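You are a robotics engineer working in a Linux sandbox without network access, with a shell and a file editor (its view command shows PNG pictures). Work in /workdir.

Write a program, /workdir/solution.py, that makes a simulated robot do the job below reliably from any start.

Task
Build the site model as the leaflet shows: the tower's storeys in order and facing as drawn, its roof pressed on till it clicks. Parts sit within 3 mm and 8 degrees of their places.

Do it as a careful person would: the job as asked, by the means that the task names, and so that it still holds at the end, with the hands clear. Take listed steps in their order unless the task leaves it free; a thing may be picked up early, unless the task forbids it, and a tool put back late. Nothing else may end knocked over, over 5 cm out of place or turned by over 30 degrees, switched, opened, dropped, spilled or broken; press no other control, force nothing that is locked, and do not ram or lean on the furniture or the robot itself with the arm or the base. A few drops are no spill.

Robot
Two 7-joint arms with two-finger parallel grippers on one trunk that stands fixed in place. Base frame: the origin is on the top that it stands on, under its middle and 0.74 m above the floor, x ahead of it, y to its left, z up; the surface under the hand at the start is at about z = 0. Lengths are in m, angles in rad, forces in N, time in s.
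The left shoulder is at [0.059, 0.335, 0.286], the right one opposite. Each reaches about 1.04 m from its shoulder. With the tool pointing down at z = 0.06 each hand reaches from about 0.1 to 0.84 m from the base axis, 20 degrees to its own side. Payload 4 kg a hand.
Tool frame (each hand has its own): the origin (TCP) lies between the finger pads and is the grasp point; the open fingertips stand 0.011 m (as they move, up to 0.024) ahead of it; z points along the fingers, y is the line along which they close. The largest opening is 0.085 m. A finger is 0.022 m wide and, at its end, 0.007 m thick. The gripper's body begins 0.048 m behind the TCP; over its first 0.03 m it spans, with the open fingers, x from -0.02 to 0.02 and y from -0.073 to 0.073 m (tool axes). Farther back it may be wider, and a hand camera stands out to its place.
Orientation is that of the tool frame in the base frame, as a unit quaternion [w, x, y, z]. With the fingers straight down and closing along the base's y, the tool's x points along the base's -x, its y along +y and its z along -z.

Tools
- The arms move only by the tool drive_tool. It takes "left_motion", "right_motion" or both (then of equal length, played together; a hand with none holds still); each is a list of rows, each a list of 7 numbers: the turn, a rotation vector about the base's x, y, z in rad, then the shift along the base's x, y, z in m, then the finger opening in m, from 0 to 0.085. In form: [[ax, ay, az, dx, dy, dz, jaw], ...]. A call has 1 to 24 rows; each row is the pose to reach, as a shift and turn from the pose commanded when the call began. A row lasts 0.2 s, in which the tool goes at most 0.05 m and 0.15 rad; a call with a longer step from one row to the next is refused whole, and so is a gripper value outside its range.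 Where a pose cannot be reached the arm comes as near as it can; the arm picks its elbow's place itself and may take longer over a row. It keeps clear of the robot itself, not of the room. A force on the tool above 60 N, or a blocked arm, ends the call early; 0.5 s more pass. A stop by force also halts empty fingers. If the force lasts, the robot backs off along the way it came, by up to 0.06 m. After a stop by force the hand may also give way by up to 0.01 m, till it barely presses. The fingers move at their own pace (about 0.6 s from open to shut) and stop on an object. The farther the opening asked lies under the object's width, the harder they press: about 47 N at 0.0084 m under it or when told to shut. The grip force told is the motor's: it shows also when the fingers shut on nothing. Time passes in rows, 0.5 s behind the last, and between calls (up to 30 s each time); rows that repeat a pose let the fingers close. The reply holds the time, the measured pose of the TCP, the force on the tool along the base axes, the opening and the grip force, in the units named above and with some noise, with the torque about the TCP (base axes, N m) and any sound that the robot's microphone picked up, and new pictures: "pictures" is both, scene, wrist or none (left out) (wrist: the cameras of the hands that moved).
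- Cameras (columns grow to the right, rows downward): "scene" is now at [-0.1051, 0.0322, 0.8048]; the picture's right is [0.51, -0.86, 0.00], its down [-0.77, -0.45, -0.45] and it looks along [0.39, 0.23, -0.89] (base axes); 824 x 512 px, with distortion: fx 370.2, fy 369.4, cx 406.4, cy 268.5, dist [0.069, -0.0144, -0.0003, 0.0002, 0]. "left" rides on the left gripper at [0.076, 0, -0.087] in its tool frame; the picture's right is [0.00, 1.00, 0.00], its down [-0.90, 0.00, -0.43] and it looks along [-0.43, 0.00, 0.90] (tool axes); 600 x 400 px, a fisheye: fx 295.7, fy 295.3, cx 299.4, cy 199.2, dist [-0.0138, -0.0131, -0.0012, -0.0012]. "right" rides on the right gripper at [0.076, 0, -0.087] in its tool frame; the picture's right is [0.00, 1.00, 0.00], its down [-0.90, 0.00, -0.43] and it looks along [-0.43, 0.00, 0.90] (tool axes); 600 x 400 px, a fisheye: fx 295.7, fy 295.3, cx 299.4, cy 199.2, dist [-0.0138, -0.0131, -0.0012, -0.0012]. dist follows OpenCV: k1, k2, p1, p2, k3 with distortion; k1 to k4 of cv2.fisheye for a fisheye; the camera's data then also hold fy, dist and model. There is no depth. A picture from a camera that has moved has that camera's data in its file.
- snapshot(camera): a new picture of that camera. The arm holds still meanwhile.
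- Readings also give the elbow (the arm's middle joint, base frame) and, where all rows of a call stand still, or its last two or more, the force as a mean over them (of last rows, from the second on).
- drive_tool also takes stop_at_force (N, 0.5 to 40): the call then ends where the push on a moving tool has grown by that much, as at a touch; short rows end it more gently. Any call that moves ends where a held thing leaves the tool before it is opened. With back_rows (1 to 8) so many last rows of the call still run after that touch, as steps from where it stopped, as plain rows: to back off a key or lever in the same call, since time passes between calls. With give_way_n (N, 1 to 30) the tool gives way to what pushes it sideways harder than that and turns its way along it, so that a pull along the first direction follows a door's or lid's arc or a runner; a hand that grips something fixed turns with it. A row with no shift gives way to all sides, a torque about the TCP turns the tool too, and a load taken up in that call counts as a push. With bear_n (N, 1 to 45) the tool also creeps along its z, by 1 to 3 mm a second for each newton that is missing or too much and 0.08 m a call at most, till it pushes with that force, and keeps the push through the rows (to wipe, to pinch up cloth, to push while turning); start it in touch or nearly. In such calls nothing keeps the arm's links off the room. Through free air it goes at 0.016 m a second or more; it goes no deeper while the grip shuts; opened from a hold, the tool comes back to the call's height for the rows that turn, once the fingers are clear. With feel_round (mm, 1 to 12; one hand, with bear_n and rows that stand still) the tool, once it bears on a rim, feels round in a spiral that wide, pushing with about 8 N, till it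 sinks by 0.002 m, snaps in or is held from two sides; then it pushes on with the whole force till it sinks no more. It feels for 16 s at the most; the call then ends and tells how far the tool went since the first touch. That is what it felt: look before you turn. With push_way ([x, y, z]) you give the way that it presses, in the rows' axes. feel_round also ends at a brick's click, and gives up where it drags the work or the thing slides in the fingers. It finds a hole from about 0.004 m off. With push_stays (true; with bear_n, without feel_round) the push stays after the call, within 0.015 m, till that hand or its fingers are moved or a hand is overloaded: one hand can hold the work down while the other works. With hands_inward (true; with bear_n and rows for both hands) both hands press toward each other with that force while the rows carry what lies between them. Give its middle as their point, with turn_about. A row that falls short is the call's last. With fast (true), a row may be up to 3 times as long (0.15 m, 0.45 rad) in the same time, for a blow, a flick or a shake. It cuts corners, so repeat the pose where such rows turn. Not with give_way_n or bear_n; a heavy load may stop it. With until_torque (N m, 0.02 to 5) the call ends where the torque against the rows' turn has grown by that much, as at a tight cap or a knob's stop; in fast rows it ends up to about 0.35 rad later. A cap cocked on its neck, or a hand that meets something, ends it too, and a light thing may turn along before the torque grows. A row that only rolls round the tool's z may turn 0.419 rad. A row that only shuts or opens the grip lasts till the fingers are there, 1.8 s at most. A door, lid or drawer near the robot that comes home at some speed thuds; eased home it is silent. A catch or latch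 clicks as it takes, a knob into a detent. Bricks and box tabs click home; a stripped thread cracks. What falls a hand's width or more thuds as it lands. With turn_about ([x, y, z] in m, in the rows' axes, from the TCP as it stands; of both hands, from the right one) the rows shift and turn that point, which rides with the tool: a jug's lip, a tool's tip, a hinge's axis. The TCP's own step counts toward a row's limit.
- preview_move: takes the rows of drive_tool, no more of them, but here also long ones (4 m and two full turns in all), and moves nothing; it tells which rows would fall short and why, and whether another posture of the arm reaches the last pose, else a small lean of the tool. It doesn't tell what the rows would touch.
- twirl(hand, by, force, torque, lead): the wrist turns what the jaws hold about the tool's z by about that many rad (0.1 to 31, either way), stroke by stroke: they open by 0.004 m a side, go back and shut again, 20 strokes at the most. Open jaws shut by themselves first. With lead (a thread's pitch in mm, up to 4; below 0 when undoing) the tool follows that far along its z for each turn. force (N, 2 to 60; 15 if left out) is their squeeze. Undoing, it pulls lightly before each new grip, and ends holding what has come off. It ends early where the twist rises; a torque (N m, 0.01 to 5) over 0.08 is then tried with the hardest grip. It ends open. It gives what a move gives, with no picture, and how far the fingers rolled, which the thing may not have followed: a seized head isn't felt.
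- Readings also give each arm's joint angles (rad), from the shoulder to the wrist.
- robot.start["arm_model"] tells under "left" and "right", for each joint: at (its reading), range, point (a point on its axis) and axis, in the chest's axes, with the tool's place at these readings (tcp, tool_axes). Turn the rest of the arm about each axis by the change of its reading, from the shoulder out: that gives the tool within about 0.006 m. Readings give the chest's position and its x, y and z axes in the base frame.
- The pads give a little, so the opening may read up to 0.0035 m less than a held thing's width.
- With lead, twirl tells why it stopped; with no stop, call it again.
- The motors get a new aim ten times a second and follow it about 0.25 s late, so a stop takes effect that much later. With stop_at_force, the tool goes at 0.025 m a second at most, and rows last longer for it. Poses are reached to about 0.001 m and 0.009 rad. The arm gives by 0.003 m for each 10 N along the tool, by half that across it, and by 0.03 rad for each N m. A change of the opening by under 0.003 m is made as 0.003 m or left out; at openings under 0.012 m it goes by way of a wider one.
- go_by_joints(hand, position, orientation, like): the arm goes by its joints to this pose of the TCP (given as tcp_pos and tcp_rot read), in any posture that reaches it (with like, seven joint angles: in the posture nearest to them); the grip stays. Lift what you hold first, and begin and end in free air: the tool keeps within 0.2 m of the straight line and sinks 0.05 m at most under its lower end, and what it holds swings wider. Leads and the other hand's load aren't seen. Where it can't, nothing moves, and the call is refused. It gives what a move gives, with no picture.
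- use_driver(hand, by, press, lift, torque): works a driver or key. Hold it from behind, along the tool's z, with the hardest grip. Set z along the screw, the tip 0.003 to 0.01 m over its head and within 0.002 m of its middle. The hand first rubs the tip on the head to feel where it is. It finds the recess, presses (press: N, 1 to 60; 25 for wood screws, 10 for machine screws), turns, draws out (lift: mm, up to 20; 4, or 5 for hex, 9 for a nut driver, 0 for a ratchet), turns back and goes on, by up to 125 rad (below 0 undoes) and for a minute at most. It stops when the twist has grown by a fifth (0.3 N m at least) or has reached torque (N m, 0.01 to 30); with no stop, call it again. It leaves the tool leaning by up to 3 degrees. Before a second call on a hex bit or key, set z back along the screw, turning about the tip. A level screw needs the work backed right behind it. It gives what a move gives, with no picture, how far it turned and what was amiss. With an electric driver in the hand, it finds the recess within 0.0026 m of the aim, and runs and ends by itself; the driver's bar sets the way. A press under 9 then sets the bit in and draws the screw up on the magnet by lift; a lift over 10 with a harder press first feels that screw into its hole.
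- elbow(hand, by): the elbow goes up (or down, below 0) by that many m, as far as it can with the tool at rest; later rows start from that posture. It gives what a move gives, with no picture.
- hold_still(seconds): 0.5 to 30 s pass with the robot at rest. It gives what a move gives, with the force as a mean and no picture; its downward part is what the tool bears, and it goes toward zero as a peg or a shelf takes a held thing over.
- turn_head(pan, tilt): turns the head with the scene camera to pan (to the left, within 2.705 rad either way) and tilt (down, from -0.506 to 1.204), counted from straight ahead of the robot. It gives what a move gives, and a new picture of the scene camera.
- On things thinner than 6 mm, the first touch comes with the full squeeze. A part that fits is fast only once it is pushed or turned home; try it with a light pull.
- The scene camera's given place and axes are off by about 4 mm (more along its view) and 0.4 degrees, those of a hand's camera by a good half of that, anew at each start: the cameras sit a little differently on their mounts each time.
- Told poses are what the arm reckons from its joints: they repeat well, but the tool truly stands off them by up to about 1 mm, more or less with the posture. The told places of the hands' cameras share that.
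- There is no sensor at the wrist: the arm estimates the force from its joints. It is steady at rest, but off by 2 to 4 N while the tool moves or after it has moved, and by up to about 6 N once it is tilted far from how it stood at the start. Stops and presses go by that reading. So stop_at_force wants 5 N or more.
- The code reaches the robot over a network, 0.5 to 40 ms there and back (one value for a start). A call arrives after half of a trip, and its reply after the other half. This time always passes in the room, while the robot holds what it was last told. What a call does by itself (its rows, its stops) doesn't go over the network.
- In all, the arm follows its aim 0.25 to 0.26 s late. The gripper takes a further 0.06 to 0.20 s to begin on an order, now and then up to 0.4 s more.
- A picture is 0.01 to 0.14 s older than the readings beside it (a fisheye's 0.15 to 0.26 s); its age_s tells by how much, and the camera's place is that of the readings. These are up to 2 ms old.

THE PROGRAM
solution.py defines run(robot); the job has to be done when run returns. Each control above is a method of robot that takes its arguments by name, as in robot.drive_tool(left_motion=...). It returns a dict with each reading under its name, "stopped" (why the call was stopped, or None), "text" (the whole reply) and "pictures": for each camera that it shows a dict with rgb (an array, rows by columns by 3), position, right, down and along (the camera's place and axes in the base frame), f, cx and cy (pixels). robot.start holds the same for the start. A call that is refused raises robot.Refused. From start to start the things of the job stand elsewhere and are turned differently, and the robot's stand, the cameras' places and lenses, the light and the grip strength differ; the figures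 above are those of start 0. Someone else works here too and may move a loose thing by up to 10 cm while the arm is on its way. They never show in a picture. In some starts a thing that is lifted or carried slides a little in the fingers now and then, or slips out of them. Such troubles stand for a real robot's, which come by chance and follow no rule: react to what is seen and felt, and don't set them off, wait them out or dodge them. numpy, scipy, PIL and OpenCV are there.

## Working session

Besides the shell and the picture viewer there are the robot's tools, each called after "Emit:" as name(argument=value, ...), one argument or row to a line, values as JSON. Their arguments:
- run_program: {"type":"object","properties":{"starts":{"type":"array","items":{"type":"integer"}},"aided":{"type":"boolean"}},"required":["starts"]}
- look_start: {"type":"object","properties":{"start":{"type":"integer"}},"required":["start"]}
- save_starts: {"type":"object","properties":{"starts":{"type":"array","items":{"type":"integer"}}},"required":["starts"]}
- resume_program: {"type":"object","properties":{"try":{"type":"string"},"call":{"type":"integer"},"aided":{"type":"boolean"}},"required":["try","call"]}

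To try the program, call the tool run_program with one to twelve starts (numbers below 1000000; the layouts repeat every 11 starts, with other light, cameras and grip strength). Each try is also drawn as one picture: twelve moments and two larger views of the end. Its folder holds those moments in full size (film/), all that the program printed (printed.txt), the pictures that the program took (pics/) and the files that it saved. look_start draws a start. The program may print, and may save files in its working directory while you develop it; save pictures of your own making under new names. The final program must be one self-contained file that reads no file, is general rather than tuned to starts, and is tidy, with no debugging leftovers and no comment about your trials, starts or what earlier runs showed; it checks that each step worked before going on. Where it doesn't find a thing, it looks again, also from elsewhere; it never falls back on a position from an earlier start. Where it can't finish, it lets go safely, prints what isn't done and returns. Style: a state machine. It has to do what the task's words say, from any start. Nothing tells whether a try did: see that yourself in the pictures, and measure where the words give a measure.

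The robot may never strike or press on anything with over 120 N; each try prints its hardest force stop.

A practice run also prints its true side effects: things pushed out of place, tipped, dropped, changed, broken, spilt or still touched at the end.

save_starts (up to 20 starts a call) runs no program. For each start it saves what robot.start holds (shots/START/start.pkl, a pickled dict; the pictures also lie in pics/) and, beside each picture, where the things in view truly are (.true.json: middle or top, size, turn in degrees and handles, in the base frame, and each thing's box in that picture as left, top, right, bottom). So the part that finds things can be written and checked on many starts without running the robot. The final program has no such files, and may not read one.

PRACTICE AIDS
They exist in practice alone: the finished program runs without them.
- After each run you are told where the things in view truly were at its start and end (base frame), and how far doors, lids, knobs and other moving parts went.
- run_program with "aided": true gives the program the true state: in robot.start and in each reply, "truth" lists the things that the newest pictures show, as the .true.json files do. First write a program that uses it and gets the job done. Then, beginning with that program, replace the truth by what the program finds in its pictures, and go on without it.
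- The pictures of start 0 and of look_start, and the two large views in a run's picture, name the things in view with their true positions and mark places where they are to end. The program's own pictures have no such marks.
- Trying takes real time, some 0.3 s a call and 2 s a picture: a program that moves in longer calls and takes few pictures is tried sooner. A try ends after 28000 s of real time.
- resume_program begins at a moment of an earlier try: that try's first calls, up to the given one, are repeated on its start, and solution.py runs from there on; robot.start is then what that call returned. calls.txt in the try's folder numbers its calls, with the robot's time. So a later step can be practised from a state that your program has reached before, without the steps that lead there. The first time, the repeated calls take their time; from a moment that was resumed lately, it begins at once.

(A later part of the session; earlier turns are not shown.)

```bash
cd /workdir && cut -c1-230 runs/013_start0/printed.txt
```

```text
[  0.0] find_bench (cpu 0.7) 
[  0.0] survey (cpu 11.6) mount [-3.41  1.17 -3.37 -0.28  0.09  0.13] feet [0.5  0.5  0.5  0.5  0.5  0.52 0.52 0.5  0.5  0.5  0.5 ]
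    yellow [419. 177.  28.] yaw -166 tilt 0 m0.89 c0.90
    purple [182. -14.  27.] yaw 35 tilt 12 m0.75 c0.81
    pink [415. 329.  17.] yaw 95 tilt 1 m0.76 c0.93
    green [218.  95.  33.] yaw 0 tilt 0 m0.83 c0.72
    green [159.  87.  25.] yaw 0 tilt 0 m0.92 c0.35
    orange [454. 495.  19.] yaw 154 tilt 11 m0.87 c0.99
    teal [140. 466.  11.] yaw -33 tilt 0 m0.67 c0.52
    blue [358. 645.  18.] yaw -61 tilt 10 m0.69 c0.59
    red [228. 621.  26.] yaw 171 tilt 1 m0.77 c0.69
    white [ 38. 485.  12.] yaw 36 tilt 0 m0.85 c0.91
    white [292. 484.  21.] yaw 8 tilt 0 m0.78 c0.89
[ 40.4] choose (cpu 0.5) >>> yellow left cost 2.5 w58 tilt 7 direct at [419. 177.  28.] up 1.00
[ 40.4] reach (cpu 1.0) m0.95 c0.97 q [ 0.07  0.5  -0.33  2.06  0.08  0.53 -2.23]
[ 53.7] grip (cpu 0.0) opening 58.0 force 27
[ 61.4] carry_over (cpu 0.1)  q [-0.26  0.55 -0.75  2.21  0.49  0.7  -0.84]
    #9 aligning: [-1.61 -1.02 23.28  0.14 -0.   -0.55]  inhand [0.75 0.24 0.09 0.46 0.   0.02] m0.84
    #10 aligning: [ 1.51 -0.23 10.24  0.31  0.1   0.22]  inhand [0.67 0.37 0.01 0.57 0.09 0.01] m0.83
    #11 aligning: [-0.17  0.22  8.95  0.3   0.11  0.29]  inhand [ 0.76  0.17 -0.18  0.53  0.09  0.04] m0.84
    #11 probe: [ 0.83  0.02  1.35 -0.04 -0.12  0.31] F [-1.0, -0.5, -1.7] True
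    #11 down: [ 0.83  0.12  1.35 -0.04 -0.12  0.31] F [-1.1, -0.3, -1.6] True
    #11 down: [ 0.83  0.02  1.35 -0.04 -0.12  0.31] F [-1.8, 0.6, -1.0] True
    #11 down: [ 1.23 -0.18  1.25  0.07 -0.01  0.3 ] F [-1.4, 0.8, 13.4] False
    #12 seated: [ 1.23 -0.18  1.25  0.07 -0.01  0.3 ] F [-1.4, 0.8, 13.4] seen [ 1.09 -0.3   1.46  0.03  0.6   0.16] m0.68/0.88
    #13 in place yellow: True off [-0.29 -0.11  1.17  0.13  0.59 -0.14] m0.91 s121
[ 78.6] choose (cpu 0.7) >>> purple left cost 2.8 w50 tilt 15 direct at [182. -14.  27.] up 0.98
[ 78.6] reach (cpu 0.8) m0.89 c0.84 q [ 0.76  0.58 -0.63  2.04  0.47  0.7  -1.78]
[ 82.5] grip (cpu 0.0) opening 49.6 force 28
[ 89.2] carry_over (cpu 0.1)  q [-0.1   0.59 -0.88  2.3   0.55  0.8  -0.69]
    #15 aligning: [ 1.02 -1.57 23.79  0.1  -0.1   0.15]  inhand [ 0.67  0.47 -0.45  0.08 -0.2  -0.15] m0.91
    #16 aligning: [-0.49 -0.2   9.96 -0.06 -0.16  0.19]  inhand [ 0.56  0.62 -0.49  0.07 -0.01 -0.08] m0.86
    #17 aligning: [ 0.45  0.36  8.39 -0.33  0.21 -0.11]  inhand [ 0.59  0.05 -0.6  -0.02 -0.04 -0.15] m0.86
    #18 aligning: [ 0.5   0.26  8.23  0.49  0.09 -0.08]  inhand [ 0.76  0.27 -0.41 -0.08 -0.14 -0.17] m0.87
    #18 probe: [-0.   -0.24  1.33 -0.01 -0.03  0.  ] F [-0.1, -0.5, -2.8] True
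    #18 down: [ 0.1  -0.24  1.33 -0.01 -0.03  0.  ] F [0.4, -0.4, -2.6] True
    #18 down: [ 0.2  -0.34  1.33 -0.01 -0.03  0.  ] F [0.8, 0.1, -2.3] True
    #18 down: [ 0.4  -0.44  1.23 -0.01 -0.03  0.  ] F [0.3, 0.0, -1.6] True
    #19 seated: [ 0.4  -0.44  1.23 -0.01 -0.03  0.  ] F [0.3, 0.0, -1.6] seen [ 0.47 -0.66  1.5   0.08 -0.07 -0.1 ] m0.72/0.88
    #20 in place purple: True off [-0.32  0.05  1.04  0.97  0.4  -0.31] m0.70 s64
[106.3] choose (cpu 0.3) >>> pink right cost 5.2 w18 tilt -7 direct at [415. 329.  17.] up 1.00
[106.3] reach (cpu 1.5) m0.92 c0.96 q [ 0.98  1.25 -0.43  0.44  0.36  1.36  0.52]
grip: the fingers did not close on the part
[130.7] recover (cpu 0.5) lacking []
[134.9] choose (cpu 0.2) >>> pink right cost 2.9 w18 tilt 0 direct at [419. 229.  16.] up 1.00
[134.9] reach (cpu 0.3) m0.96 c0.92 q [ 0.85  1.09 -0.43  0.82  0.39  1.29  0.47]
[137.3] grip (cpu 0.0) opening 18.1 force 28
[144.3] carry_over (cpu 0.1)  q [ 1.15  1.05 -0.38  0.9   0.35  1.25  0.1 ]
    #27 aligning: [-1.83  0.76 24.72  0.57 -0.78 -0.38]  inhand [ 0.15 -0.6   0.71 -0.53  0.52  0.23] m0.91
    #28 aligning: [-0.16  0.25  9.22 -0.23 -0.27  0.24]  inhand [ 0.01 -0.44 -0.03 -0.47  0.46  0.17] m0.84
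    #28 probe: [ 0.04  0.45  2.02  0.01  0.13 -0.09] F [-1.5, -1.0, 1.0] True
    #28 down: [ 0.14  0.85  1.82  0.25  0.05 -0.09] F [-1.3, -1.0, 0.2] True
    #28 down: [ 0.04  0.75  1.82  0.25  0.05 -0.09] F [-0.3, 0.3, 7.1] False
    #28 down: [ 0.04  0.75  1.82  0.33  0.13 -0.09] F [-1.1, -4.3, 15.5] False
    #29 seated: [ 0.04  0.75  1.82  0.33  0.13 -0.09] F [-1.1, -4.3, 15.5] seen [ 0.08  0.89  2.39  0.45 -0.11 -0.02] m0.75/0.94
release: the right arm did not get through (it fell short)
[158.3] recover (cpu 0.2) lacking []
[161.6] choose (cpu 9.5) >>> green right cost 1.2 w24 tilt 15 direct at [218.  95.  33.] up 1.00
[161.6] reach (cpu 0.5) m0.57 c0.79 q [ 1.08  0.77 -0.39  1.5   0.41  1.19  0.22]
[173.3] grip (cpu 0.0) opening 23.9 force 28
[179.9] carry_over (cpu 0.3)  q [ 1.28  1.14  0.1   0.62 -0.31  1.22 -2.21]
    #32 aligning: [ 0.56  1.95 26.93 -0.44  0.41  0.55]  inhand [-1.22  0.41 -1.99 -0.4   0.11 -0.61] m0.65
    #33 aligning: [-0.6   0.98 12.94 -0.34 -0.15 -0.42]  inhand [-0.92  0.47 -1.69 -0.21  0.35 -0.15] m0.61
    #34 aligning: [ 0.31 -0.21 10.9   0.36  0.11 -0.19]  inhand [-1.21  0.63 -1.64 -0.15  0.02 -0.43] m0.60
    #34 probe: [-0.39 -0.31  1.1   0.11 -0.18  0.2 ] F [-0.5, -0.8, 2.3] False
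    #34 down: [-0.09  0.09  0.9   0.17 -0.08  0.21] F [-1.5, -3.3, 7.9] False
    #34 down: [ 0.01  0.09  0.9   0.33 -0.06  0.36] F [-2.7, -6.1, 13.8] False
    #34 down: [0.11 0.19 0.9  0.4  0.03 0.47] F [-3.4, -9.1, 19.5] False
    #35 seated: [0.11 0.19 0.9  0.4  0.03 0.47] F [-3.4, -9.1, 19.5] seen [-0.22  1.12  0.27 -0.26 -0.46  0.36] m0.40/0.86
release: the right arm did not get through (it fell short)
[199.3] recover (cpu 0.5) lacking []
[207.3] choose (cpu 6.7) >>> green right cost 0.9 w24 tilt 22 direct at [159.  87.  25.] up 1.00
[207.3] reach (cpu 0.8) m0.93 c0.55 q [ 1.09  0.85 -0.34  1.4   0.14  1.31 -0.38]
[217.6] grip (cpu 0.0) opening 23.9 force 28
[224.4] carry_over (cpu 0.1)  q [ 0.99  1.15 -0.16  0.67 -0.19  1.52 -1.04]
    #38 aligning: [ 0.17  0.01 27.2  -0.65 -0.11 -0.72]  inhand [-0.61  0.04 -0.84 -0.14 -0.05  0.98] m0.55
    #39 aligning: [-0.15 -0.17 12.05  0.7  -0.11  0.13]  inhand [-0.43 -0.02 -0.75  0.03  0.02  0.54] m0.47
    #40 aligning: [-1.26  0.16 10.47 -0.17  0.23 -0.21]  inhand [-0.63 -0.09 -0.59  0.18 -0.05  0.78] m0.54
    #41 aligning: [ 0.16 -0.04 10.74 -0.15  0.21  0.05]  inhand [-0.57 -0.19 -0.45  0.08 -0.04  0.55] m0.51
    #41 probe: [ 0.06 -0.14  0.84  0.08 -0.13  0.  ] F [0.3, 1.3, 1.5] False
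    #41 down: [ 0.26  0.16  0.84  0.1  -0.02  0.11] F [-0.5, -1.4, 8.7] False
    #41 down: [0.56 0.76 0.84 0.23 0.21 0.2 ] F [-1.7, -4.9, 16.0] False
    #41 down: [ 0.76  0.76 -0.16  0.45  0.21  0.16] F [-1.2, -4.4, 21.1] False
    #42 seated: [ 0.76  0.76 -0.16  0.45  0.21  0.16] F [-1.2, -4.4, 21.1] seen [ 1.78  0.85  0.64  0.51 -0.32  0.97] m0.37/0.84
release: the right arm did not get through (it fell short)
[241.6] recover (cpu 0.2) lacking []
[245.7] choose (cpu 2.6) >>> green right cost 0.7 w24 tilt 29 direct at [109. 171.  24.] up 1.00
[245.7] reach (cpu 0.4) m0.88 c0.53 q [ 0.99  0.77 -0.27  1.62 -0.43  0.89 -1.15]
[251.0] grip (cpu 0.0) opening 23.6 force 28
[257.6] carry_over (cpu 0.1)  q [ 1.36  0.84  0.18  1.42 -0.65  0.47 -2.31]
    #45 aligning: [-0.61  0.82 26.52  0.08 -0.34 -0.2 ]  inhand [-0.46  0.52 -0.6   0.08 -0.08  0.51] m0.69
    #46 aligning: [ 0.13  0.   12.3  -0.47 -0.07 -0.29]  inhand [-0.23  0.54 -0.82  0.31  0.29  0.49] m0.73
    #46 probe: [-0.47  0.   -0.2   0.12  0.04  0.24] F [0.0, 1.7, 2.2] False
    #46 down: [-0.27  0.4  -0.2   0.21  0.14  0.18] F [-0.7, -0.3, 6.3] False
    #46 down: [ 0.03  1.1  -0.3   0.47  0.04  0.24] F [-1.0, -1.8, 10.1] False
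    #46 down: [ 0.23  1.4  -0.4   0.55  0.12  0.26] F [-1.5, -4.1, 15.0] False
    #47 seated: [ 0.23  1.4  -0.4   0.55  0.12  0.26] F [-1.5, -4.1, 15.0] seen [ 0.15  2.5  -0.23  0.19 -0.07  0.61] m0.41/0.88
release: the right arm did not get through (it fell short)
[272.5] recover (cpu 0.2) lacking []
[276.1] choose (cpu 0.5) >>> orange left cost 5.3 w58 tilt 22 direct at [454. 495.  19.] up 0.98
[276.1] reach (cpu 0.8) m0.98 c1.00 q [-0.69  0.79 -0.9   1.95  1.12  1.09  1.19]
[288.4] grip (cpu 0.0) opening 58.0 force 28
[295.8] carry_over (cpu 0.1)  q [-0.54  0.45 -0.64  1.89  0.23  1.3  -0.21]
    #50 aligning: [  0.26   0.61 133.77  -0.13   0.15  -0.15]  inhand [ 0.65  0.43  0.75 -0.11  0.08 -0.14] m0.96
    #51 aligning: [ -1.01  -0.   122.03  -0.17   0.06  -0.15]  inhand [ 0.9   0.3   0.49 -0.16  0.08 -0.11] m0.96
    #52 aligning: [  0.76   0.41 118.76   0.44  -0.02  -0.18]  inhand [ 0.55  0.52  0.74 -0.13  0.07 -0.1 ] m0.95
    #53 aligning: [ -0.24  -0.66 120.67  -0.2   -0.36   0.44]  inhand [ 0.78  0.52  0.76 -0.05  0.02 -0.08] m0.95
    #53 probe: [  0.36   0.04 108.77   0.16  -0.02  -0.1 ] F [1.0, -0.3, -2.4] False
    #53 down: [ 0.06 -0.16  1.27  0.16 -0.02 -0.1 ] F [-2.0, 2.1, 0.0] True
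    #53 down: [ 0.06 -0.06  1.27  0.16  0.12 -0.1 ] F [-0.8, 1.9, -1.5] True
    #53 down: [ 0.26  0.04  1.07  0.05  0.12 -0.08] F [-2.5, 3.0, 12.9] False
    #54 seated: [ 0.26  0.04  1.07  0.05  0.12 -0.08] F [-2.5, 3.0, 12.9] seen [ 1.17  0.46  0.7   0.08  0.59 -0.15] m0.85/0.84
    #55 in place orange: True off [-0.07  0.28  0.79  0.03  1.18 -0.11] m0.81 s98
[321.4] choose (cpu 0.4) >>> white left cost 3.9 w58 tilt 29 direct at [292. 484.  21.] up 1.00
[321.4] reach (cpu 0.4) m0.93 c1.03 q [-1.14  0.62 -0.21  2.05 -0.3   0.9  -0.53]
[326.6] grip (cpu 0.0) opening 58.0 force 29
[333.6] carry_over (cpu 0.1)  q [-0.49  0.53 -0.65  1.83  0.23  1.41 -0.27]
    #57 aligning: [  0.76  -1.5  112.16  -0.15   0.19  -0.18]  inhand [ 0.32  0.44 -0.03  0.01 -0.09 -0.04] m0.99
    #58 aligning: [-0.29  0.23 99.54 -0.16  0.11 -0.08]  inhand [ 0.52  0.56  0.06 -0.02 -0.1  -0.06] m0.97
    #58 probe: [ 0.01 -0.27 86.54  0.09 -0.22 -0.03] F [1.1, 1.3, -0.5] False
    #58 down: [ 0.31 -0.37  1.24 -0.02 -0.22  0.  ] F [-1.2, 1.0, 0.7] True
    #58 down: [ 0.31 -0.37  1.14 -0.02 -0.11  0.  ] F [-1.5, 1.5, 0.3] True
    #58 down: [ 0.41 -0.37  1.04 -0.05  0.   -0.11] F [-2.0, 1.8, 14.0] False
    #59 seated: [ 0.41 -0.37  1.04 -0.05  0.   -0.11] F [-2.0, 1.8, 14.0] seen [ 1.36  0.42  0.77  0.15  0.58 -0.3 ] m0.74/0.91
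    #60 in place white: True off [ 0.33  0.13  1.17 -0.07  0.57  0.08] m0.85 s142
[353.5] choose (cpu 1.1) >>> teal left cost 6.5 w42 tilt 45 direct at [140. 466.  11.] up 1.00
[353.5] reach (cpu 0.6) m0.89 c0.79 q [-1.92  0.69  0.07  2.4  -0.58  0.86  0.  ]
[362.1] grip (cpu 0.0) opening 42.0 force 28
[369.0] carry_over (cpu 0.3)  q [-0.02  0.53 -0.89  2.21  0.82  1.46  0.14]
    #62 aligning: [-1.8   1.51 91.59 -0.14  0.3   0.02]  inhand [ 0.02 -0.03 -0.59  0.    0.02 -0.04] m0.80
    #63 aligning: [ 0.1  -0.37 77.23 -0.18  0.34 -0.02]  inhand [ 0.05 -0.16 -0.69 -0.17  0.01  0.02] m0.79
    #63 probe: [ 0.2  -0.37 64.33  0.   -0.05  0.09] F [-1.4, -0.5, -1.0] False
    #63 down: [-0.2  -0.27  3.73  0.26 -0.1  -0.02] F [-1.6, -0.1, -0.3] True
    #63 down: [-0.1  -0.27  3.73  0.29  0.02  0.12] F [-2.6, 0.7, 0.4] True
    #63 down: [-0.3  -0.27  3.73  0.26  0.05  0.04] F [-4.1, 1.6, 0.4] True
    #64 seated: [-0.3  -0.27  3.73  0.26  0.05  0.04] F [-4.1, 1.6, 0.4] seen [ 0.02 -0.63  1.98  0.9  -0.09  0.19] m0.78/0.85
    #65 in place teal: True off [-0.02 -0.69  0.79  0.2   0.2   0.01] m0.90 s139
[391.5] choose (cpu 0.3) >>> white left cost 4.3 w58 tilt 29 direct at [ 38. 485.  12.] up 1.00
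[391.5] reach (cpu 0.5) m0.80 c1.13 q [-1.85  0.53  0.16  2.31 -0.24  0.85  0.03]
[400.6] grip (cpu 0.0) opening 58.0 force 28
[407.7] carry_over (cpu 0.1)  q [-0.48  0.5  -0.63  1.85  0.21  1.4  -0.25]
    SLID inhand [ 3.23  0.3   3.67  0.15  1.52 -0.13] m0.98 SLID
    #67 aligning: [-0.62 -0.89 63.38  0.04 -1.68 -0.  ]  inhand [ 3.23  0.3   3.67  0.15  1.52 -0.13] m0.98 SLID
    #68 aligning: [ 0.53 -0.32 55.44  0.13  0.09 -0.49]  inhand [ 0.04  0.08  0.17 -0.01 -0.01  0.05] m0.97
    #69 aligning: [ 0.43  0.65 53.96  0.12  0.13  0.09]  inhand [ 0.1  -0.15  0.36 -0.03  0.06  0.  ] m0.97
    #70 aligning: [-0.39  0.19 53.97 -0.27 -0.14  0.01]  inhand [0.06 0.15 0.38 0.06 0.01 0.02] m0.97
    #70 probe: [ 0.51  0.19 41.77  0.21  0.11  0.  ] F [-1.0, 1.1, -2.2] False
    #70 down: [0.41 0.09 1.07 0.21 0.11 0.  ] F [-1.3, -0.4, 0.1] True
    #70 down: [ 0.61 -0.01  1.07  0.21  0.11  0.  ] F [-1.3, -0.3, 0.4] True
    #70 down: [ 0.91 -0.11  0.97  0.21  0.33  0.  ] F [-2.2, -0.1, 13.5] False
    #71 seated: [ 0.91 -0.11  0.97  0.21  0.33  0.  ] F [-2.2, -0.1, 13.5] seen [ 0.47  0.19  0.88  0.21  0.36 -0.04] m0.91/0.82
    #72 in place white: True off [0.9  0.1  1.37 0.33 0.08 0.03] m0.99 s193
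[428.7] choose (cpu 0.3) >>> blue left cost 2.5 w42 tilt 0 direct at [358. 645.  18.] up 0.98
[428.7] reach (cpu 0.9) m0.89 c0.76 q [-0.91  0.67 -0.02  1.7  -0.12  0.91 -1.1 ]
[433.9] grip (cpu 0.0) opening 42.0 force 28
      ~ heard: thud / stopped in row 10 (left hand): the held thing left the tool; the commanded pose is now the measured one
carry_over: the part slipped out of the fingers
[444.1] recover (cpu 0.7) lacking []
[448.8] choose (cpu 0.2) >>> blue left cost 2.4 w58 tilt 7 direct at [367. 624.  20.] up 1.00
[448.8] reach (cpu 0.8) m0.89 c0.87 q [-0.71  0.52  0.15  2.   -0.3   0.55 -2.16]
[453.9] grip (cpu 0.0) opening 58.0 force 28
[461.7] carry_over (cpu 0.1)  q [-0.55  0.15 -0.47  2.13  0.1   1.    0.02]
    #76 aligning: [-0.07  0.47 46.04 -0.23  0.15  0.08]  inhand [ 0.47  0.57 -0.04 -0.2   0.24  0.1 ] m0.92
    #77 aligning: [ 1.    0.17 33.25  0.08 -0.25  0.07]  inhand [ 0.64  0.22  0.24 -0.17  0.25 -0.1 ] m0.92
    #78 aligning: [ 0.38 -0.42 31.67  0.05 -0.3  -0.5 ]  inhand [ 0.61  0.83 -0.18 -0.28  0.28 -0.05] m0.94
    #79 aligning: [-0.72 -0.39 32.42 -0.12  0.11  0.08]  inhand [ 0.47  0.65 -0.1  -0.13  0.31 -0.04] m0.93
    #79 probe: [-0.12 -0.09 20.32  0.45 -0.12  0.04] F [-0.2, -0.6, -2.3] False
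    #79 down: [-0.32 -0.39  1.12  0.34 -0.12  0.05] F [0.1, -0.4, -2.2] True
    #79 down: [-0.12 -0.29  1.02  0.22 -0.    0.06] F [-0.8, -0.5, -1.9] True
    #79 down: [ 0.08  0.01  0.82 -0.   -0.    0.07] F [-2.4, -1.8, 11.4] False
    #80 seated: [ 0.08  0.01  0.82 -0.   -0.    0.07] F [-2.4, -1.8, 11.4] seen [ 0.53  0.07  0.83  0.06 -0.33  0.02] m0.88/0.86
    #81 in place blue: True off [ 0.53  0.44  1.33 -0.15  0.37  0.08] m0.88 s180
[484.8] choose (cpu 0.2) >>> red left cost 3.7 w30 tilt 0 direct at [228. 621.  26.] up 1.00
[484.8] reach (cpu 0.5) m0.94 c0.82 q [-1.21  0.45 -0.18  2.15  0.12  0.57  1.08]
[488.6] grip (cpu 0.0) opening 30.0 force 28
[495.7] carry_over (cpu 0.1)  q [-0.76  0.06 -0.67  2.23  0.04  0.86  1.63]
    SLID inhand [ 0.2  -0.24  5.24  0.17  1.6   0.02] m0.84 SLID
    #83 aligning: [ 1.57 -0.44 19.44 -2.18 -0.23  0.29]  inhand [ 0.2  -0.24  5.24  0.17  1.6   0.02] m0.84 SLID
    #84 aligning: [ 0.34  0.32 11.74  0.22  0.22 -0.03]  inhand [ 0.12 -0.01 -0.26  0.04  0.01  0.02] m0.88
    #85 aligning: [-0.6   0.07  9.07 -0.3  -0.15 -0.  ]  inhand [-0.01  0.2  -0.11  0.11  0.21 -0.  ] m0.89
    #86 aligning: [ 0.41 -0.98 10.54 -0.07  0.16 -0.07]  inhand [ 0.1   0.2  -0.23  0.13  0.31  0.02] m0.84
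    #86 probe: [ 0.11 -0.08  3.24  0.18 -0.24 -0.08] F [-2.0, -0.2, 0.4] True
    #86 probe: [ 0.51  0.12  3.14 -0.23  0.16 -0.07] F [-1.2, -0.6, 0.3] True
    #87 roof: [ 0.51  0.12  3.14 -0.23  0.16 -0.07] F [-1.2, -0.6, 0.3] seen [ 0.24  0.17  3.06 -0.25  0.11 -0.09] m0.89/0.86
    #87 pressed: [ 0.31  0.22  2.64 -0.31 -0.08 -0.08] F [-2.8, -2.4, 15.1] ['chest axes', 'chest position', 'head pan, tilt', "left joints allow a turn about the tool's z of", 'left_contact_force', 'left_elbow', 'left_grip_force'
      ~ heard: snap
    #87 pressed: [ 0.21 -0.08  1.64 -0.31  0.08 -0.24] F [-6.2, -2.9, 22.2] ['chest axes', 'chest position', 'head pan, tilt', 'heard', "left joints allow a turn about the tool's z of", 'left_contact_force', 'left_elbow', 'left_gr
    #87 pressed: [ 0.31  0.02  1.44 -0.07  0.16 -0.23] F [-9.2, -2.5, 36.4] ['chest axes', 'chest position', 'head pan, tilt', "left joints allow a turn about the tool's z of", 'left_contact_force', 'left_elbow', 'left_grip_force'
    #87 pressed: [ 0.41  0.42 -4.86  0.18  0.08 -0.07] F [-7.6, -0.7, 44.4] ['chest axes', 'chest position', 'head pan, tilt', "left joints allow a turn about the tool's z of", 'left_contact_force', 'left_elbow', 'left_grip_force'
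    #88 seated: [ 0.41  0.42 -4.86  0.18  0.08 -0.07] F [-7.6, -0.7, 44.4] seen [ 0.07 -0.08 -4.39 -0.07 -0.38  0.29] m0.22/0.90
[508.4] press (cpu 0.4) 
release: the left arm did not get through (it fell short)
[523.2] recover (cpu 0.2) lacking []
[526.6] choose (cpu 0.0) 
    #90 in place yellow: True off [ 1.22 -0.95 -0.8  -1.12 -1.85  0.12] m0.92 s38
    #90 in place purple: True off [0.1  0.24 0.05 0.23 0.15 0.01] m0.60 s24
    #90 in place green: True off [-0.51  0.69  0.32 -0.61 -0.32 -0.  ] m0.78 s11
    #90 in place green: True off [ 0.16  0.39 -0.21 -0.69  0.22 -0.  ] m0.86 s13
    #90 in place red: True off [ 0.21  0.39  0.69 -0.31  0.02  0.05] m0.97 s44
    #90 in place green: True off [-0.08 -0.1  -0.24  0.3   0.07 -0.  ] m0.68 s10
    #90 in place pink: True off [-0.97  0.12  0.09 -0.03  0.85 -0.33] m0.66 s35
[526.6] inspect (cpu 1.8) 
Not done: the roof is on, but it did not click.
[528.3] finish (cpu 0.0) 
```

View /workdir/runs/013_start0/film.png

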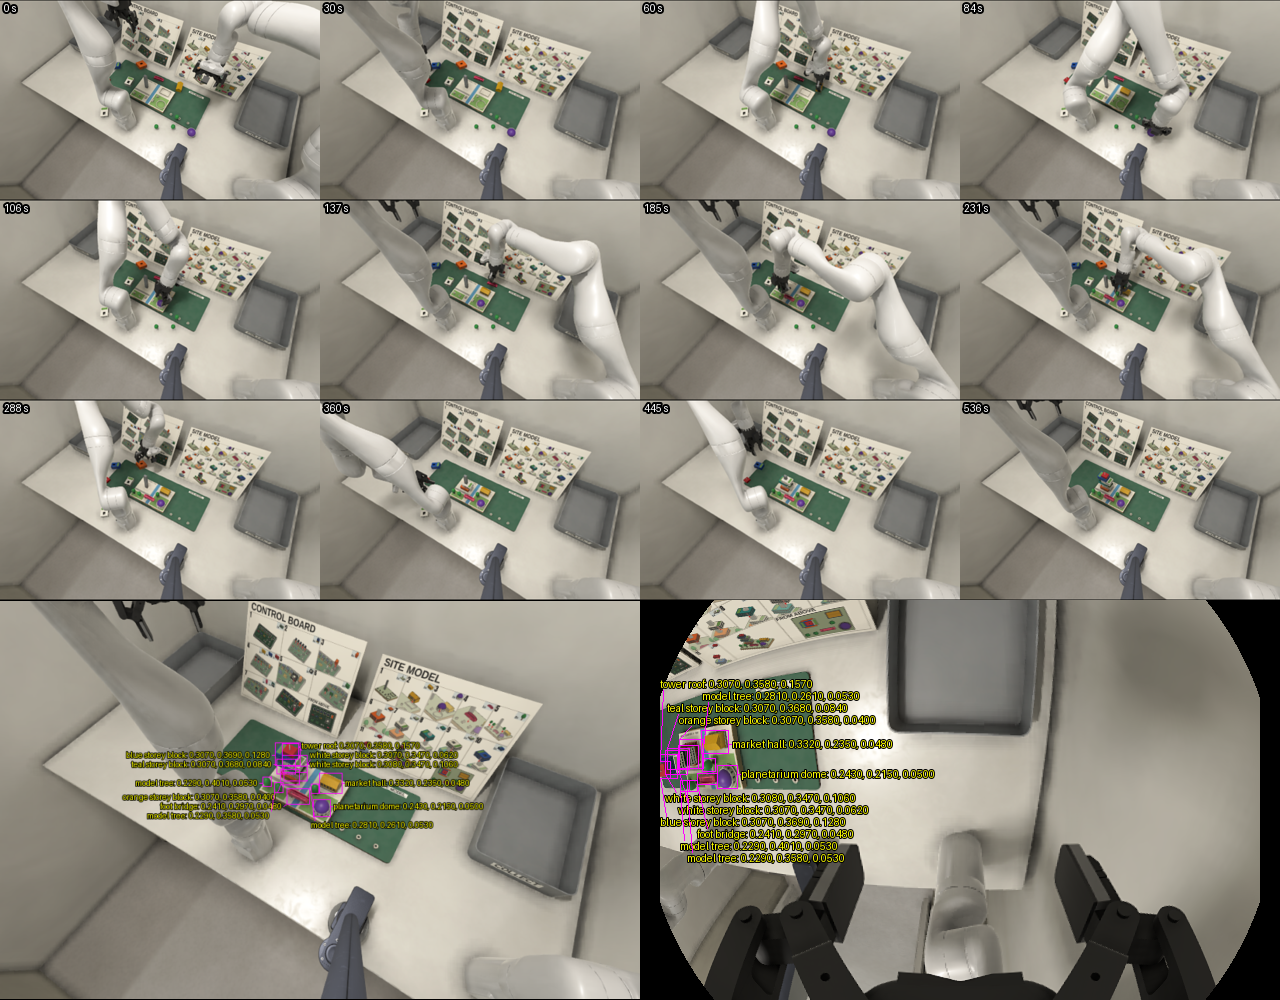

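```bash
cd /workdir && ls runs/013_start0 && tail -16 runs/013_start0/calls.txt | cut -c1-260; sed -n 1,60p dev/lg.py
```

```text
calls.txt
film
film.png
log.pkl
pics
printed.txt
solution.py
308 508.4 s snapshot
309 509.6 s drive_tool
310 512.1 s drive_tool
311 514.6 s drive_tool
312 517.2 s drive_tool
313 519.7 s drive_tool
314 519.7 s snapshot
315 521.5 s drive_tool
316 523.2 s drive_tool
317 525.0 s drive_tool
318 526.6 s drive_tool
319 526.6 s snapshot
320 528.3 s drive_tool
321 528.3 s snapshot
322 535.0 s drive_tool
323 535.8 s drive_tool
exec(open('/workdir/dev/dv.py').read())
K=make_kinds(); PS=plate_shape()
def load(n):
    d=glob.glob('/workdir/runs/%03d_*'%n)[0]; L=pickle.load(open(d+'/log.pkl','rb'))
    return L
def view(e):
    p=dict(e['pic']); p['rgb']=cv2.imdecode(p['jpg'],1)
    return View(p,e['mount'],(hand_shape(min(e['opening'],WIDEST)),e['tool']))
def cur(e):
    t=[t for t in e['things'] if t[4]]
    return t[0] if t else None
def lst(L):
    print(' '.join('%d:%s/%s'%(i,e['state'],cur(e)[0][:4] if cur(e) else '') for i,e in enumerate(L)))
def full(e,label='',draw=True,gain=1.0):
    v=view(e); im=np.clip(v.rgb*255*gain,0,255).astype(np.uint8).copy()
    t=cur(e)
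    if t and draw:
        for p in v.project(Outline(v,K[t[0]].shape,t[1]).points): cv2.circle(im,(int(p[0]),int(p[1])),0,(255,0,255),-1)
    cv2.putText(im,label+' '+e['state'],(3,13),0,0.5,(255,255,0),1); return im
def zoom(e,size=400,pad=30,draw=True,label=''):
    v=view(e); t=cur(e); P=Outline(v,K[t[0]].shape,t[1]).points
    if len(P)<3: P=carry(t[1],K[t[0]].shape.corners)
    if draw: return overlay(v,P,size,pad=pad,text=label+' '+e['state'])
    u=v.project(P); lo=u.min(0)-pad; hi=u.max(0)+pad; c=(lo+hi)/2; z=size/(hi-lo).max()
    im=cv2.warpAffine(v.rgb,np.array([[z,0,size/2-z*c[0]],[0,z,size/2-z*c[1]]]),(size,size),flags=cv2.INTER_CUBIC)
    im=np.clip(im*255*min(2.2,0.95/max(0.2,np.percentile(im,98))),0,255).astype(np.uint8); cv2.putText(im,label+' '+e['state'],(3,13),0,0.45,(255,255,0),1); return im
def crop(v,P,size=400,pad=10,pts=None,text=''):
    u=v.project(P); lo=u.min(0)-pad; hi=u.max(0)+pad; c=(lo+hi)/2; z=size/(hi-lo).max()
    M=np.array([[z,0,size/2-z*c[0]],[0,z,size/2-z*c[1]]])
    im=cv2.warpAffine(v.rgb,M,(size,size),flags=cv2.INTER_CUBIC)
    im=np.clip(255*np.clip(im*min(3,0.95/max(0.2,np.percentile(im,98))),0,1)**0.7,0,255).astype(np.uint8)
    if pts is not None and len(pts):
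        for p in v.project(pts)@M[:,:2].T+M[:,2]: cv2.circle(im,(int(p[0]*16),int(p[1]*16)),12,(0,255,255),-1,cv2.LINE_AA,4)
    cv2.putText(im,text,(3,13),0,0.45,(255,255,0),1); return im
def plate_in(v,e):
    return fit([v],PS,Estimate(e['plate'],spread((2,2,.8),(.2,.2,1))))
```

```bash
cd /workdir && cat src/d_fit.py; sed -n 1,200p src/b_kit.py
```

```text
# ------------------------------------------------------------------ fitting shapes to pictures

class Outline:
    """The edges of a shape that a view should show: where they lie and which way is across them."""

    def __init__(self, view, shape, pose, others=()):
        axes = pose[:3, :3]
        eye = carry(inverse(pose), view.eye)
        ray = unit(shape.edge_at - eye)
        facing = -np.einsum('nkj,nj->nk', shape.edge_faces, ray)
        rim = (facing[:, 0] > 0) != (facing[:, 1] > 0)
        keep = rim | ((shape.edge_kind != Shape.SMOOTH) & (facing.min(1) > 0.2))
        keep[keep] = view.inside(view.project(carry(pose, shape.edge_at[keep])), 5)
        keep[keep] = ~shape.hides(eye, shape.edge_at[keep] + 0.4 * MM * shape.edge_out[keep])
        square = np.cross(shape.edge_way, ray)
        across = np.where((shape.edge_kind == Shape.SMOOTH)[:, None],
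                          shape.edge_out - ray * (shape.edge_out * ray).sum(1, keepdims=True),
                          square * np.sign((square * shape.edge_out).sum(1, keepdims=True) + 1e-12))
        across = unit(across) @ axes.T
        points = carry(pose, shape.edge_at)
        pixel = np.linalg.norm(points - view.eye, axis=1) / view.lens['f']
        for side in (-2, 2):
            keep[keep] = ~view.blocked((points + side * pixel[:, None] * across)[keep], others)
        self.local, self.points, self.across, self.pixel = (a[keep] for a in (shape.edge_at, points, across, pixel))
        self.colour, self.rim, self.mark = shape.edge_colour[keep], rim[keep], shape.edge_kind[keep] == Shape.MARK
        self.weight = np.minimum(1, (shape.edge_length * np.linalg.norm(square, axis=1) / pixel)[keep] / 5)
        self.weight[~self.rim & ~self.mark] *= 0.5
        self.slope = np.c_[self.across, np.cross(self.points - pose[:3, 3], self.across)] / self.pixel[:, None]

    def measure(self, view, leeway):
        """For each edge point: how many pixels outward its edge truly is, and how sure that is."""
        start = view.project(self.points)
        way = view.project(self.points + self.across * self.pixel[:, None]) - start
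        way[np.abs(way) > 5] = 0
        reach = np.ceil(2.2 * leeway.max()) + 3
        steps = np.arange(-reach, reach + 0.1, 0.5)
        track = start[:, None] + steps[:, None] * way[:, None]
        beside = way[:, None, ::-1] * (1, -1)
        line = sum(view.read(view.rgb, track + k * beside, cv2.INTER_CUBIC) for k in (-1.2, 0, 1.2)) / (3 * view.white)
        change = line[:, 6:-2] - line[:, 2:-6]
        rise = np.linalg.norm(change, axis=2)
        strength = np.maximum(rise / (0.25 + line[:, 4:-4].mean(2)) - 0.03, 0)
        trust = strength / (strength + 0.12) * self._likeness(view, track, change.sum(2))
        trust *= view.inside(track[:, 4:-4], 2)
        peak = (rise >= np.roll(rise, 1, 1)) & (rise > np.roll(rise, -1, 1))
        peak[:, [0, -1]] = False
        best = np.argmax(peak * trust * np.exp(-0.5 * (steps[4:-4] / leeway[:, None]) ** 2), axis=1)
        rows, best = np.arange(len(best)), np.clip(best, 1, rise.shape[1] - 2)
        before, top, after = rise[rows, best - 1], rise[rows, best], rise[rows, best + 1]
        offset = steps[4:-4][best] + np.clip(0.25 * (before - after) / np.minimum(before - 2 * top + after, -1e-9), -0.3, 0.3)
        brighter = np.tanh(4 * change[rows, best].mean(1) / (line[rows, best + 4].mean(1) + 0.1))
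        return offset, (peak * trust)[rows, best], brighter

    def _likeness(self, view, track, brightening):
        """How well the colours on the two sides of each spot suit the edge that is sought."""
        like = np.ones_like(brightening)
        for colour in set(self.colour):
            rows = self.colour == colour
            if colour in ('dark', 'hole'):
                like[rows] = np.where(brightening[rows] > 0, 1, 0.3 * (colour == 'hole'))
                continue
            paint = view.read(view.paint(colour), track[rows])
            inner, outer = paint[:, :-8], paint[:, 8:]
            if colour in ('white', 'grey'):
                like[rows] = 0.1 + 0.9 * inner
            else:
                border = (self.rim | self.mark)[rows, None]
                like[rows] = 0.08 + 0.92 * inner * np.where(border, 1 - 0.75 * outer, outer)
        return like


class Estimate:
    """A pose with its covariance; match is the share of the edges that were found where they should be."""

    def __init__(self, pose, cov, match=0.0, support=0.0):
        self.pose, self.cov, self.match, self.support = pose, cov, match, support

    def moved(self, change):
        """The same estimate, told in another frame."""
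        both = np.kron(np.eye(2), change[:3, :3])
        return Estimate(change @ self.pose, both @ self.cov @ both.T, self.match, self.support)

    def loosened(self, cov):
        return Estimate(self.pose, self.cov + cov, self.match, self.support)


def fit(views, shape, prior, others=()):
    """Refine a pose on the edges that the views show."""
    known = np.zeros((7, 7))
    known[:6, :6], known[6, 6] = np.linalg.inv(prior.cov), 1 / 0.3 ** 2
    pose, bleed = prior.pose, 0.0
    for narrowing in (1, 0.7, 0.45, 0.3, 0.15, 0):
        found = []
        for view in views:
            edges = Outline(view, shape, pose, others)
            if edges.weight.sum() > 2:
                doubt = np.sqrt(np.einsum('ni,ij,nj->n', edges.slope, prior.cov, edges.slope))
                leeway = np.maximum(np.minimum(doubt, 12) * narrowing, 1.2)
                offset, trust, brighter = edges.measure(view, leeway)
                found.append((offset, trust, leeway, edges.weight, np.c_[edges.slope, -brighter]))
        if not found:
            return Estimate(prior.pose, prior.cov)
        offset, trust, leeway, length, slope = map(np.concatenate, zip(*found))
        step, pull = np.r_[np.zeros(6), bleed], known @ np.r_[difference(prior.pose, pose), 0]
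        for scale in (1.0, 0.7, 0.5, 0.4):
            weight = length * trust / (1 + ((offset - slope @ step) / (scale * leeway)) ** 2) / (0.6 * leeway) ** 2
            total = known + slope.T @ (slope * weight[:, None])
            step = np.linalg.solve(total, slope.T @ (weight * offset) + pull)
        pose, bleed = nudged(pose, step[:6]), step[6]
    support = (length * ramp(trust, 0.1, 0.4) * ramp(np.abs(offset - slope @ step), 1.5, 0.7)).sum()
    return Estimate(pose, np.linalg.inv(total)[:6, :6], support / length.sum(), support)


def fill(views, shape, poses):
    """For each pose, how well the colours of the shape's visible faces agree with the views (1 is perfect)."""
    stride = slice(None, None, max(1, len(shape.skin_at) // 500))
    at, normals, colours = shape.skin_at[stride], shape.skin_normal[stride], shape.skin_colour[stride]
    agreed, best = np.zeros(len(poses)), np.zeros(len(poses))
    for view in views:
        facing = np.maximum(unit(carry(inverse(poses), view.eye) - shape.middle) @ normals.T, 0)
        for colour in set(colours):
            rows, columns = np.nonzero(facing * (colours == colour) > 0.1)
            pixels = view.project(carry(poses, at[colours == colour])[rows, np.cumsum(colours == colour)[columns] - 1])
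            agreed += np.bincount(rows, facing[rows, columns] * view.read(view.evidence(colour), pixels), len(poses))
            best += np.bincount(rows, facing[rows, columns] * view.read(view.free(), pixels), len(poses)) * {
                'white': 0.15, 'grey': 0.1, 'dark': 0.5, 'hole': 0.5, 'lime': 2}.get(colour, 1)
    return agreed, best


def calibrate(views, estimates):
    """How the hand's camera truly sits on its mount, and the plate's pose, from several fits of the plate."""
    seen = [inverse(view.pose) @ estimate.pose for view, estimate in zip(views, estimates)]
    weights = [np.linalg.cholesky(np.linalg.inv(estimate.cov + spread(0.4, 0.1))).T for estimate in estimates]
    first = estimates[0].pose

    def misfit(x):
        mount, plate = nudged(np.eye(4), x[:6]), nudged(first, x[6:])
        return np.concatenate([w @ difference(view.told @ mount @ pose, plate) for view, pose, w in zip(views, seen, weights)]
                              + [x[:3] / (3 * MM), x[3:6] / (0.35 * DEG), plate[:2, 2] / (0.1 * DEG),
                                 [(plate[2, 3] - PLATE_TOP) / (1.5 * MM)]])

    best = least_squares(misfit, np.zeros(12), x_scale=MM, loss='soft_l1', f_scale=2).x
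    return nudged(np.eye(4), best[:6]), nudged(first, best[6:])


# ------------------------------------------------------------------ the kit

class Shape:
    """A body for the eye: convex solids with flat marks, each given as (colour, points in mm).

    The outline of a mark runs anticlockwise as seen from outside.
    """

    SMOOTH, CREASE, MARK = range(3)

    def __init__(self, solids, marks=(), pitch=2.0):
        self.hulls = [ConvexHull(points * MM) for _, points in solids]
        self.planes = [np.unique(hull.equations.round(7), axis=0) for hull in self.hulls]
        self.corners = np.vstack([hull.points[hull.vertices] for hull in self.hulls])
        self.low, self.high = self.corners.min(0), self.corners.max(0)
        self.middle = (self.low + self.high) / 2
        self.radius = np.linalg.norm(self.corners - self.middle, axis=1).max()
        marks = [(colour, np.asarray(outline, float) * MM) for colour, outline in marks]
        edges, skin = [], []
        for (colour, _), hull in zip(solids, self.hulls):
            alike = [planes for (other, _), planes in zip(solids, self.planes) if other == colour]
            edges += self._solid_edges(colour, hull, alike, pitch * MM)
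            skin += self._solid_skin(colour, hull, marks, 2 * pitch * MM)
        for colour, outline in marks:
            edges += self._mark_edges(colour, outline, pitch * MM)
        (self.edge_at, self.edge_way, self.edge_faces, self.edge_out, self.edge_length,
         self.edge_kind, self.edge_colour) = map(np.array, zip(*edges))
        at, normal, colour = map(np.array, zip(*skin))
        bare = ~self._within(self.planes, at + 0.2 * MM * normal)
        self.skin_at, self.skin_normal, self.skin_colour = at[bare], normal[bare], colour[bare]

    @staticmethod
    def _within(solids, points):
        return np.any([(points @ planes[:, :3].T + planes[:, 3]).max(1) < 0 for planes in solids], 0)

    def _solid_edges(self, colour, hull, alike, pitch):
        """Points on the solid's edges, save where it lies flush against a solid of the same colour."""
        normals = hull.equations[:, :3]
        for face, (corners, neighbours) in enumerate(zip(hull.simplices, hull.neighbors)):
            for k, other in enumerate(neighbours):
                bend = normals[face] @ normals[other]
                if other < face or bend > 0.99999:
                    continue
                start, end = hull.points[np.delete(corners, k)]
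                points = along(start, end, pitch)
                kind = self.CREASE if bend < 0.8 else self.SMOOTH
                beside = 0.3 * MM * (normals[face] - normals[other])
                flush = (self._within(alike, points + beside) | self._within(alike, points - beside)) & (abs(bend) < 0.1)
                for point in points[~flush]:
                    yield (point, unit(end - start), normals[[face, other]], unit(normals[face] + normals[other]),
                           np.linalg.norm(end - start) / len(points), kind, colour)

    def _mark_edges(self, colour, outline, pitch):
        normal = unit(np.cross(outline[1] - outline[0], outline[2] - outline[1]))
        for start, end in zip(outline, np.roll(outline, -1, 0)):
            way, length = unit(end - start), np.linalg.norm(end - start)
            margin = way * min(0.5 * pitch, 0.25 * length)
            points = along(start + margin, end - margin, pitch)
            for point in points:
                yield point, way, (normal, normal), np.cross(way, normal), length / len(points), self.MARK, colour

    @staticmethod
    def _solid_skin(colour, hull, marks, pitch):
        corners = hull.points[hull.simplices]
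        areas = np.linalg.norm(np.cross(corners[:, 1] - corners[:, 0], corners[:, 2] - corners[:, 0]), axis=1) / 2
        ticks = np.arange(0.5, areas.sum() / pitch ** 2) * pitch ** 2
        face = np.searchsorted(np.cumsum(areas), ticks)
        depth = np.sqrt((np.cumsum(areas)[face] - ticks) / areas[face])[:, None]
        side = (np.arange(len(face)) * 0.618034 % 1)[:, None]
        a, b, c = corners[face].transpose(1, 0, 2)
        points = a + depth * (b - a + side * (c - b))
        colours = np.full(len(points), colour, object)
        for mark_colour, outline in marks:
            sides = np.roll(outline, -1, 0) - outline
            normal = unit(np.cross(sides[0], sides[1]))
            inside = (np.einsum('nkj,kj->nk', points[:, None] - outline, np.cross(sides, normal)) < 0).all(1)
            colours[inside & (np.abs((points - outline[0]) @ normal) < MM)] = mark_colour
        return zip(points, hull.equations[face, :3], colours)

    def hides(self, eye, points):
        """Which of the points (body frame) lie behind the body as seen from the eye."""
        hidden = np.zeros(len(points), bool)
        for planes in self.planes:
            at_eye = planes[:, :3] @ eye + planes[:, 3] + 0.15 * MM
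            at_point = points @ planes[:, :3].T + planes[:, 3] + 0.15 * MM
            crossing = at_eye / (at_eye - at_point + 1e-15)
            enters = np.where((at_eye > 0) & (at_point <= 0), crossing, 0).max(1)
            leaves = np.where((at_eye <= 0) & (at_point > 0), crossing, 1).min(1)
            hidden |= (enters < leaves) & ~((at_eye > 0) & (at_point > 0)).any(1)
        return hidden


def window(facing, wall, left, right, low, high):
    """A pane in the upright wall that faces the given way (degrees), wall mm from the middle."""
    pane = np.array([(wall, left, low), (wall, right, low), (wall, right, high), (wall, left, high)])
    return 'dark', pane @ turn(Z * facing * DEG).T


def storey_shape(colour, width, hole, terrace):
    marks = [('hole', patch((hole - 9.35, hole + 9.35), (-7.33, 7.33), 22)),
             ('hole', patch((hole - 9.35, hole + 9.35), (-7.33, 7.33), 0)[::-1])]
    if terrace:
        marks.append(('lime', patch((12, 25.7), (-17.8, 17.8), 22.1)))
    for facing in (0, 90, 180, 270):
        wall, side = (width / 2, 58) if facing % 180 else (29, width)
        middles, half = (np.arange(-3, 4) * 8.0, 3.0) if side == 58 else (np.arange(-2.5, 3) * 6.9, 2.65)
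        for middle in middles:
            left, right = np.clip((middle - half, middle + half), 2.1 - side / 2, side / 2 - 2.1)
            marks += [window(facing, wall + 0.1, left, right, *row) for row in ((4.2, 8.8), (13.2, 18))]
    return Shape([(colour, box((-29, 29), (-width / 2, width / 2), (0, 22)))], marks)


def hall_shape():
    body = np.vstack([box((-29, 29), (-18, 18), (0, 23.1)), box((-29, 29), (0,), (36.6,))])
    return Shape([('yellow', body)], [window(facing, 18.1, k * 10.5 - 3, k * 10.5 + 3, 8.4, 19.7)
                                      for facing in (90, 270) for k in range(-2, 3)])


def dome_shape():
    cap = [(23.5, 19.4), (22.8, 24), (21.4, 28), (18.8, 32), (14.6, 36), (8.1, 39.3), (1.5, 41)]
    return Shape([('white', lathe([(25, 0), (25, 19.4)], sides=48)), ('purple', lathe(cap, sides=40))],
                 [window(facing, 25.1, -2.1, 2.1, 7.6, 16.3) for facing in range(0, 360, 30)])


def bridge_shape():
    arch = [(0, 17), (12, 16.5), (22, 15.1), (30, 13), (35, 9.3), (35, 0)]
    rails = [np.vstack([box((-x, x), ys, (z,)) for x, z in arch]) for ys in ((-9, -6.5), (6.5, 9))]
    holes = [('hole', outline) for x in (-24.1, 24.1)
             for outline in (ring(2.8, 7, (x, 0), 12), ring(2.8, 0, (x, 0), 12)[::-1])]
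    return Shape([('pink', solid) for solid in (box((-35, 35), (-6.5, 6.5), (0, 7)), *rails)], holes, pitch=1.6)


def tree_shape():
    crown = [(4, 18), (12, 23.6), (11.9, 35.2), (7.8, 43.9), (1.8, 47.9)]
    return Shape([('brown', lathe([(3, 0), (3, 18)], sides=24)), ('green', lathe(crown, sides=24))], pitch=1.2)


def roof_shape():
    return Shape([('red', box((-17, 17), (-15, 15), (0, 15))), ('white', lathe([(1.8, 15), (1, 34)], sides=12))],
                 pitch=1.5)


# Places on the plate, in mm from the middle of its top; x runs along the river.
CORE, CORE_TOP = (22.0, 57.25), 117.3
HALL_SEAT, DOME_RING, SEAT_TOP = (45.9, -66.5), (-43.4, -85.4), 6.0
ABUTMENTS, ABUTMENT_TOP, PEG_TOP = ((-45.5, -28.1), (-45.5, 20.15)), 8.9, 15.7
SOCKETS, SOCKET_TOP = ((-5.15, -40.3), (-56.6, 58.35), (-56.6, 100.6)), 8.3
PLATE_SIZE, BOARD_SIZE = (160, 240, 21.3), (250, 660, 8)
PLATE_TOP = (PLATE_SIZE[2] + BOARD_SIZE[2]) * MM


def plate_shape():
    core = np.vstack([box((-7, 7), (-9, 9), (0, CORE_TOP - 3)), box((-5.4, 5.4), (-7.4, 7.4), (CORE_TOP,))])
    solids = [('white', box((-80, 80), (-120, 120), (-0.2, 0))), ('grey', core + (*CORE, 0))]
    solids += [('white', lathe([(7.1, 0), (7.1, SOCKET_TOP)], at, 20)) for at in SOCKETS]
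    solids += [('white', box((-9, 9), (-6, 6), (0, ABUTMENT_TOP)) + (*at, 0)) for at in ABUTMENTS]
    marks = [('river', patch((-80, 80), (-14, 6), 0)), ('dark', patch((-27.2, -16), (9.4, 120), 0)),
             ('lime', patch((-75, 9.6), (-115, -21.45), 0)), ('lime', patch((-75, -34.9), (33.4, 115), 0))]
    marks += [('dark', ring(3.33, SOCKET_TOP, at, 12)) for at in SOCKETS]
    return Shape(solids, marks, pitch=3.0)


def board_shape():
    return Shape([('board', box((-125, 125), (-330, 330), (-8, 0)))], pitch=8.0)
```

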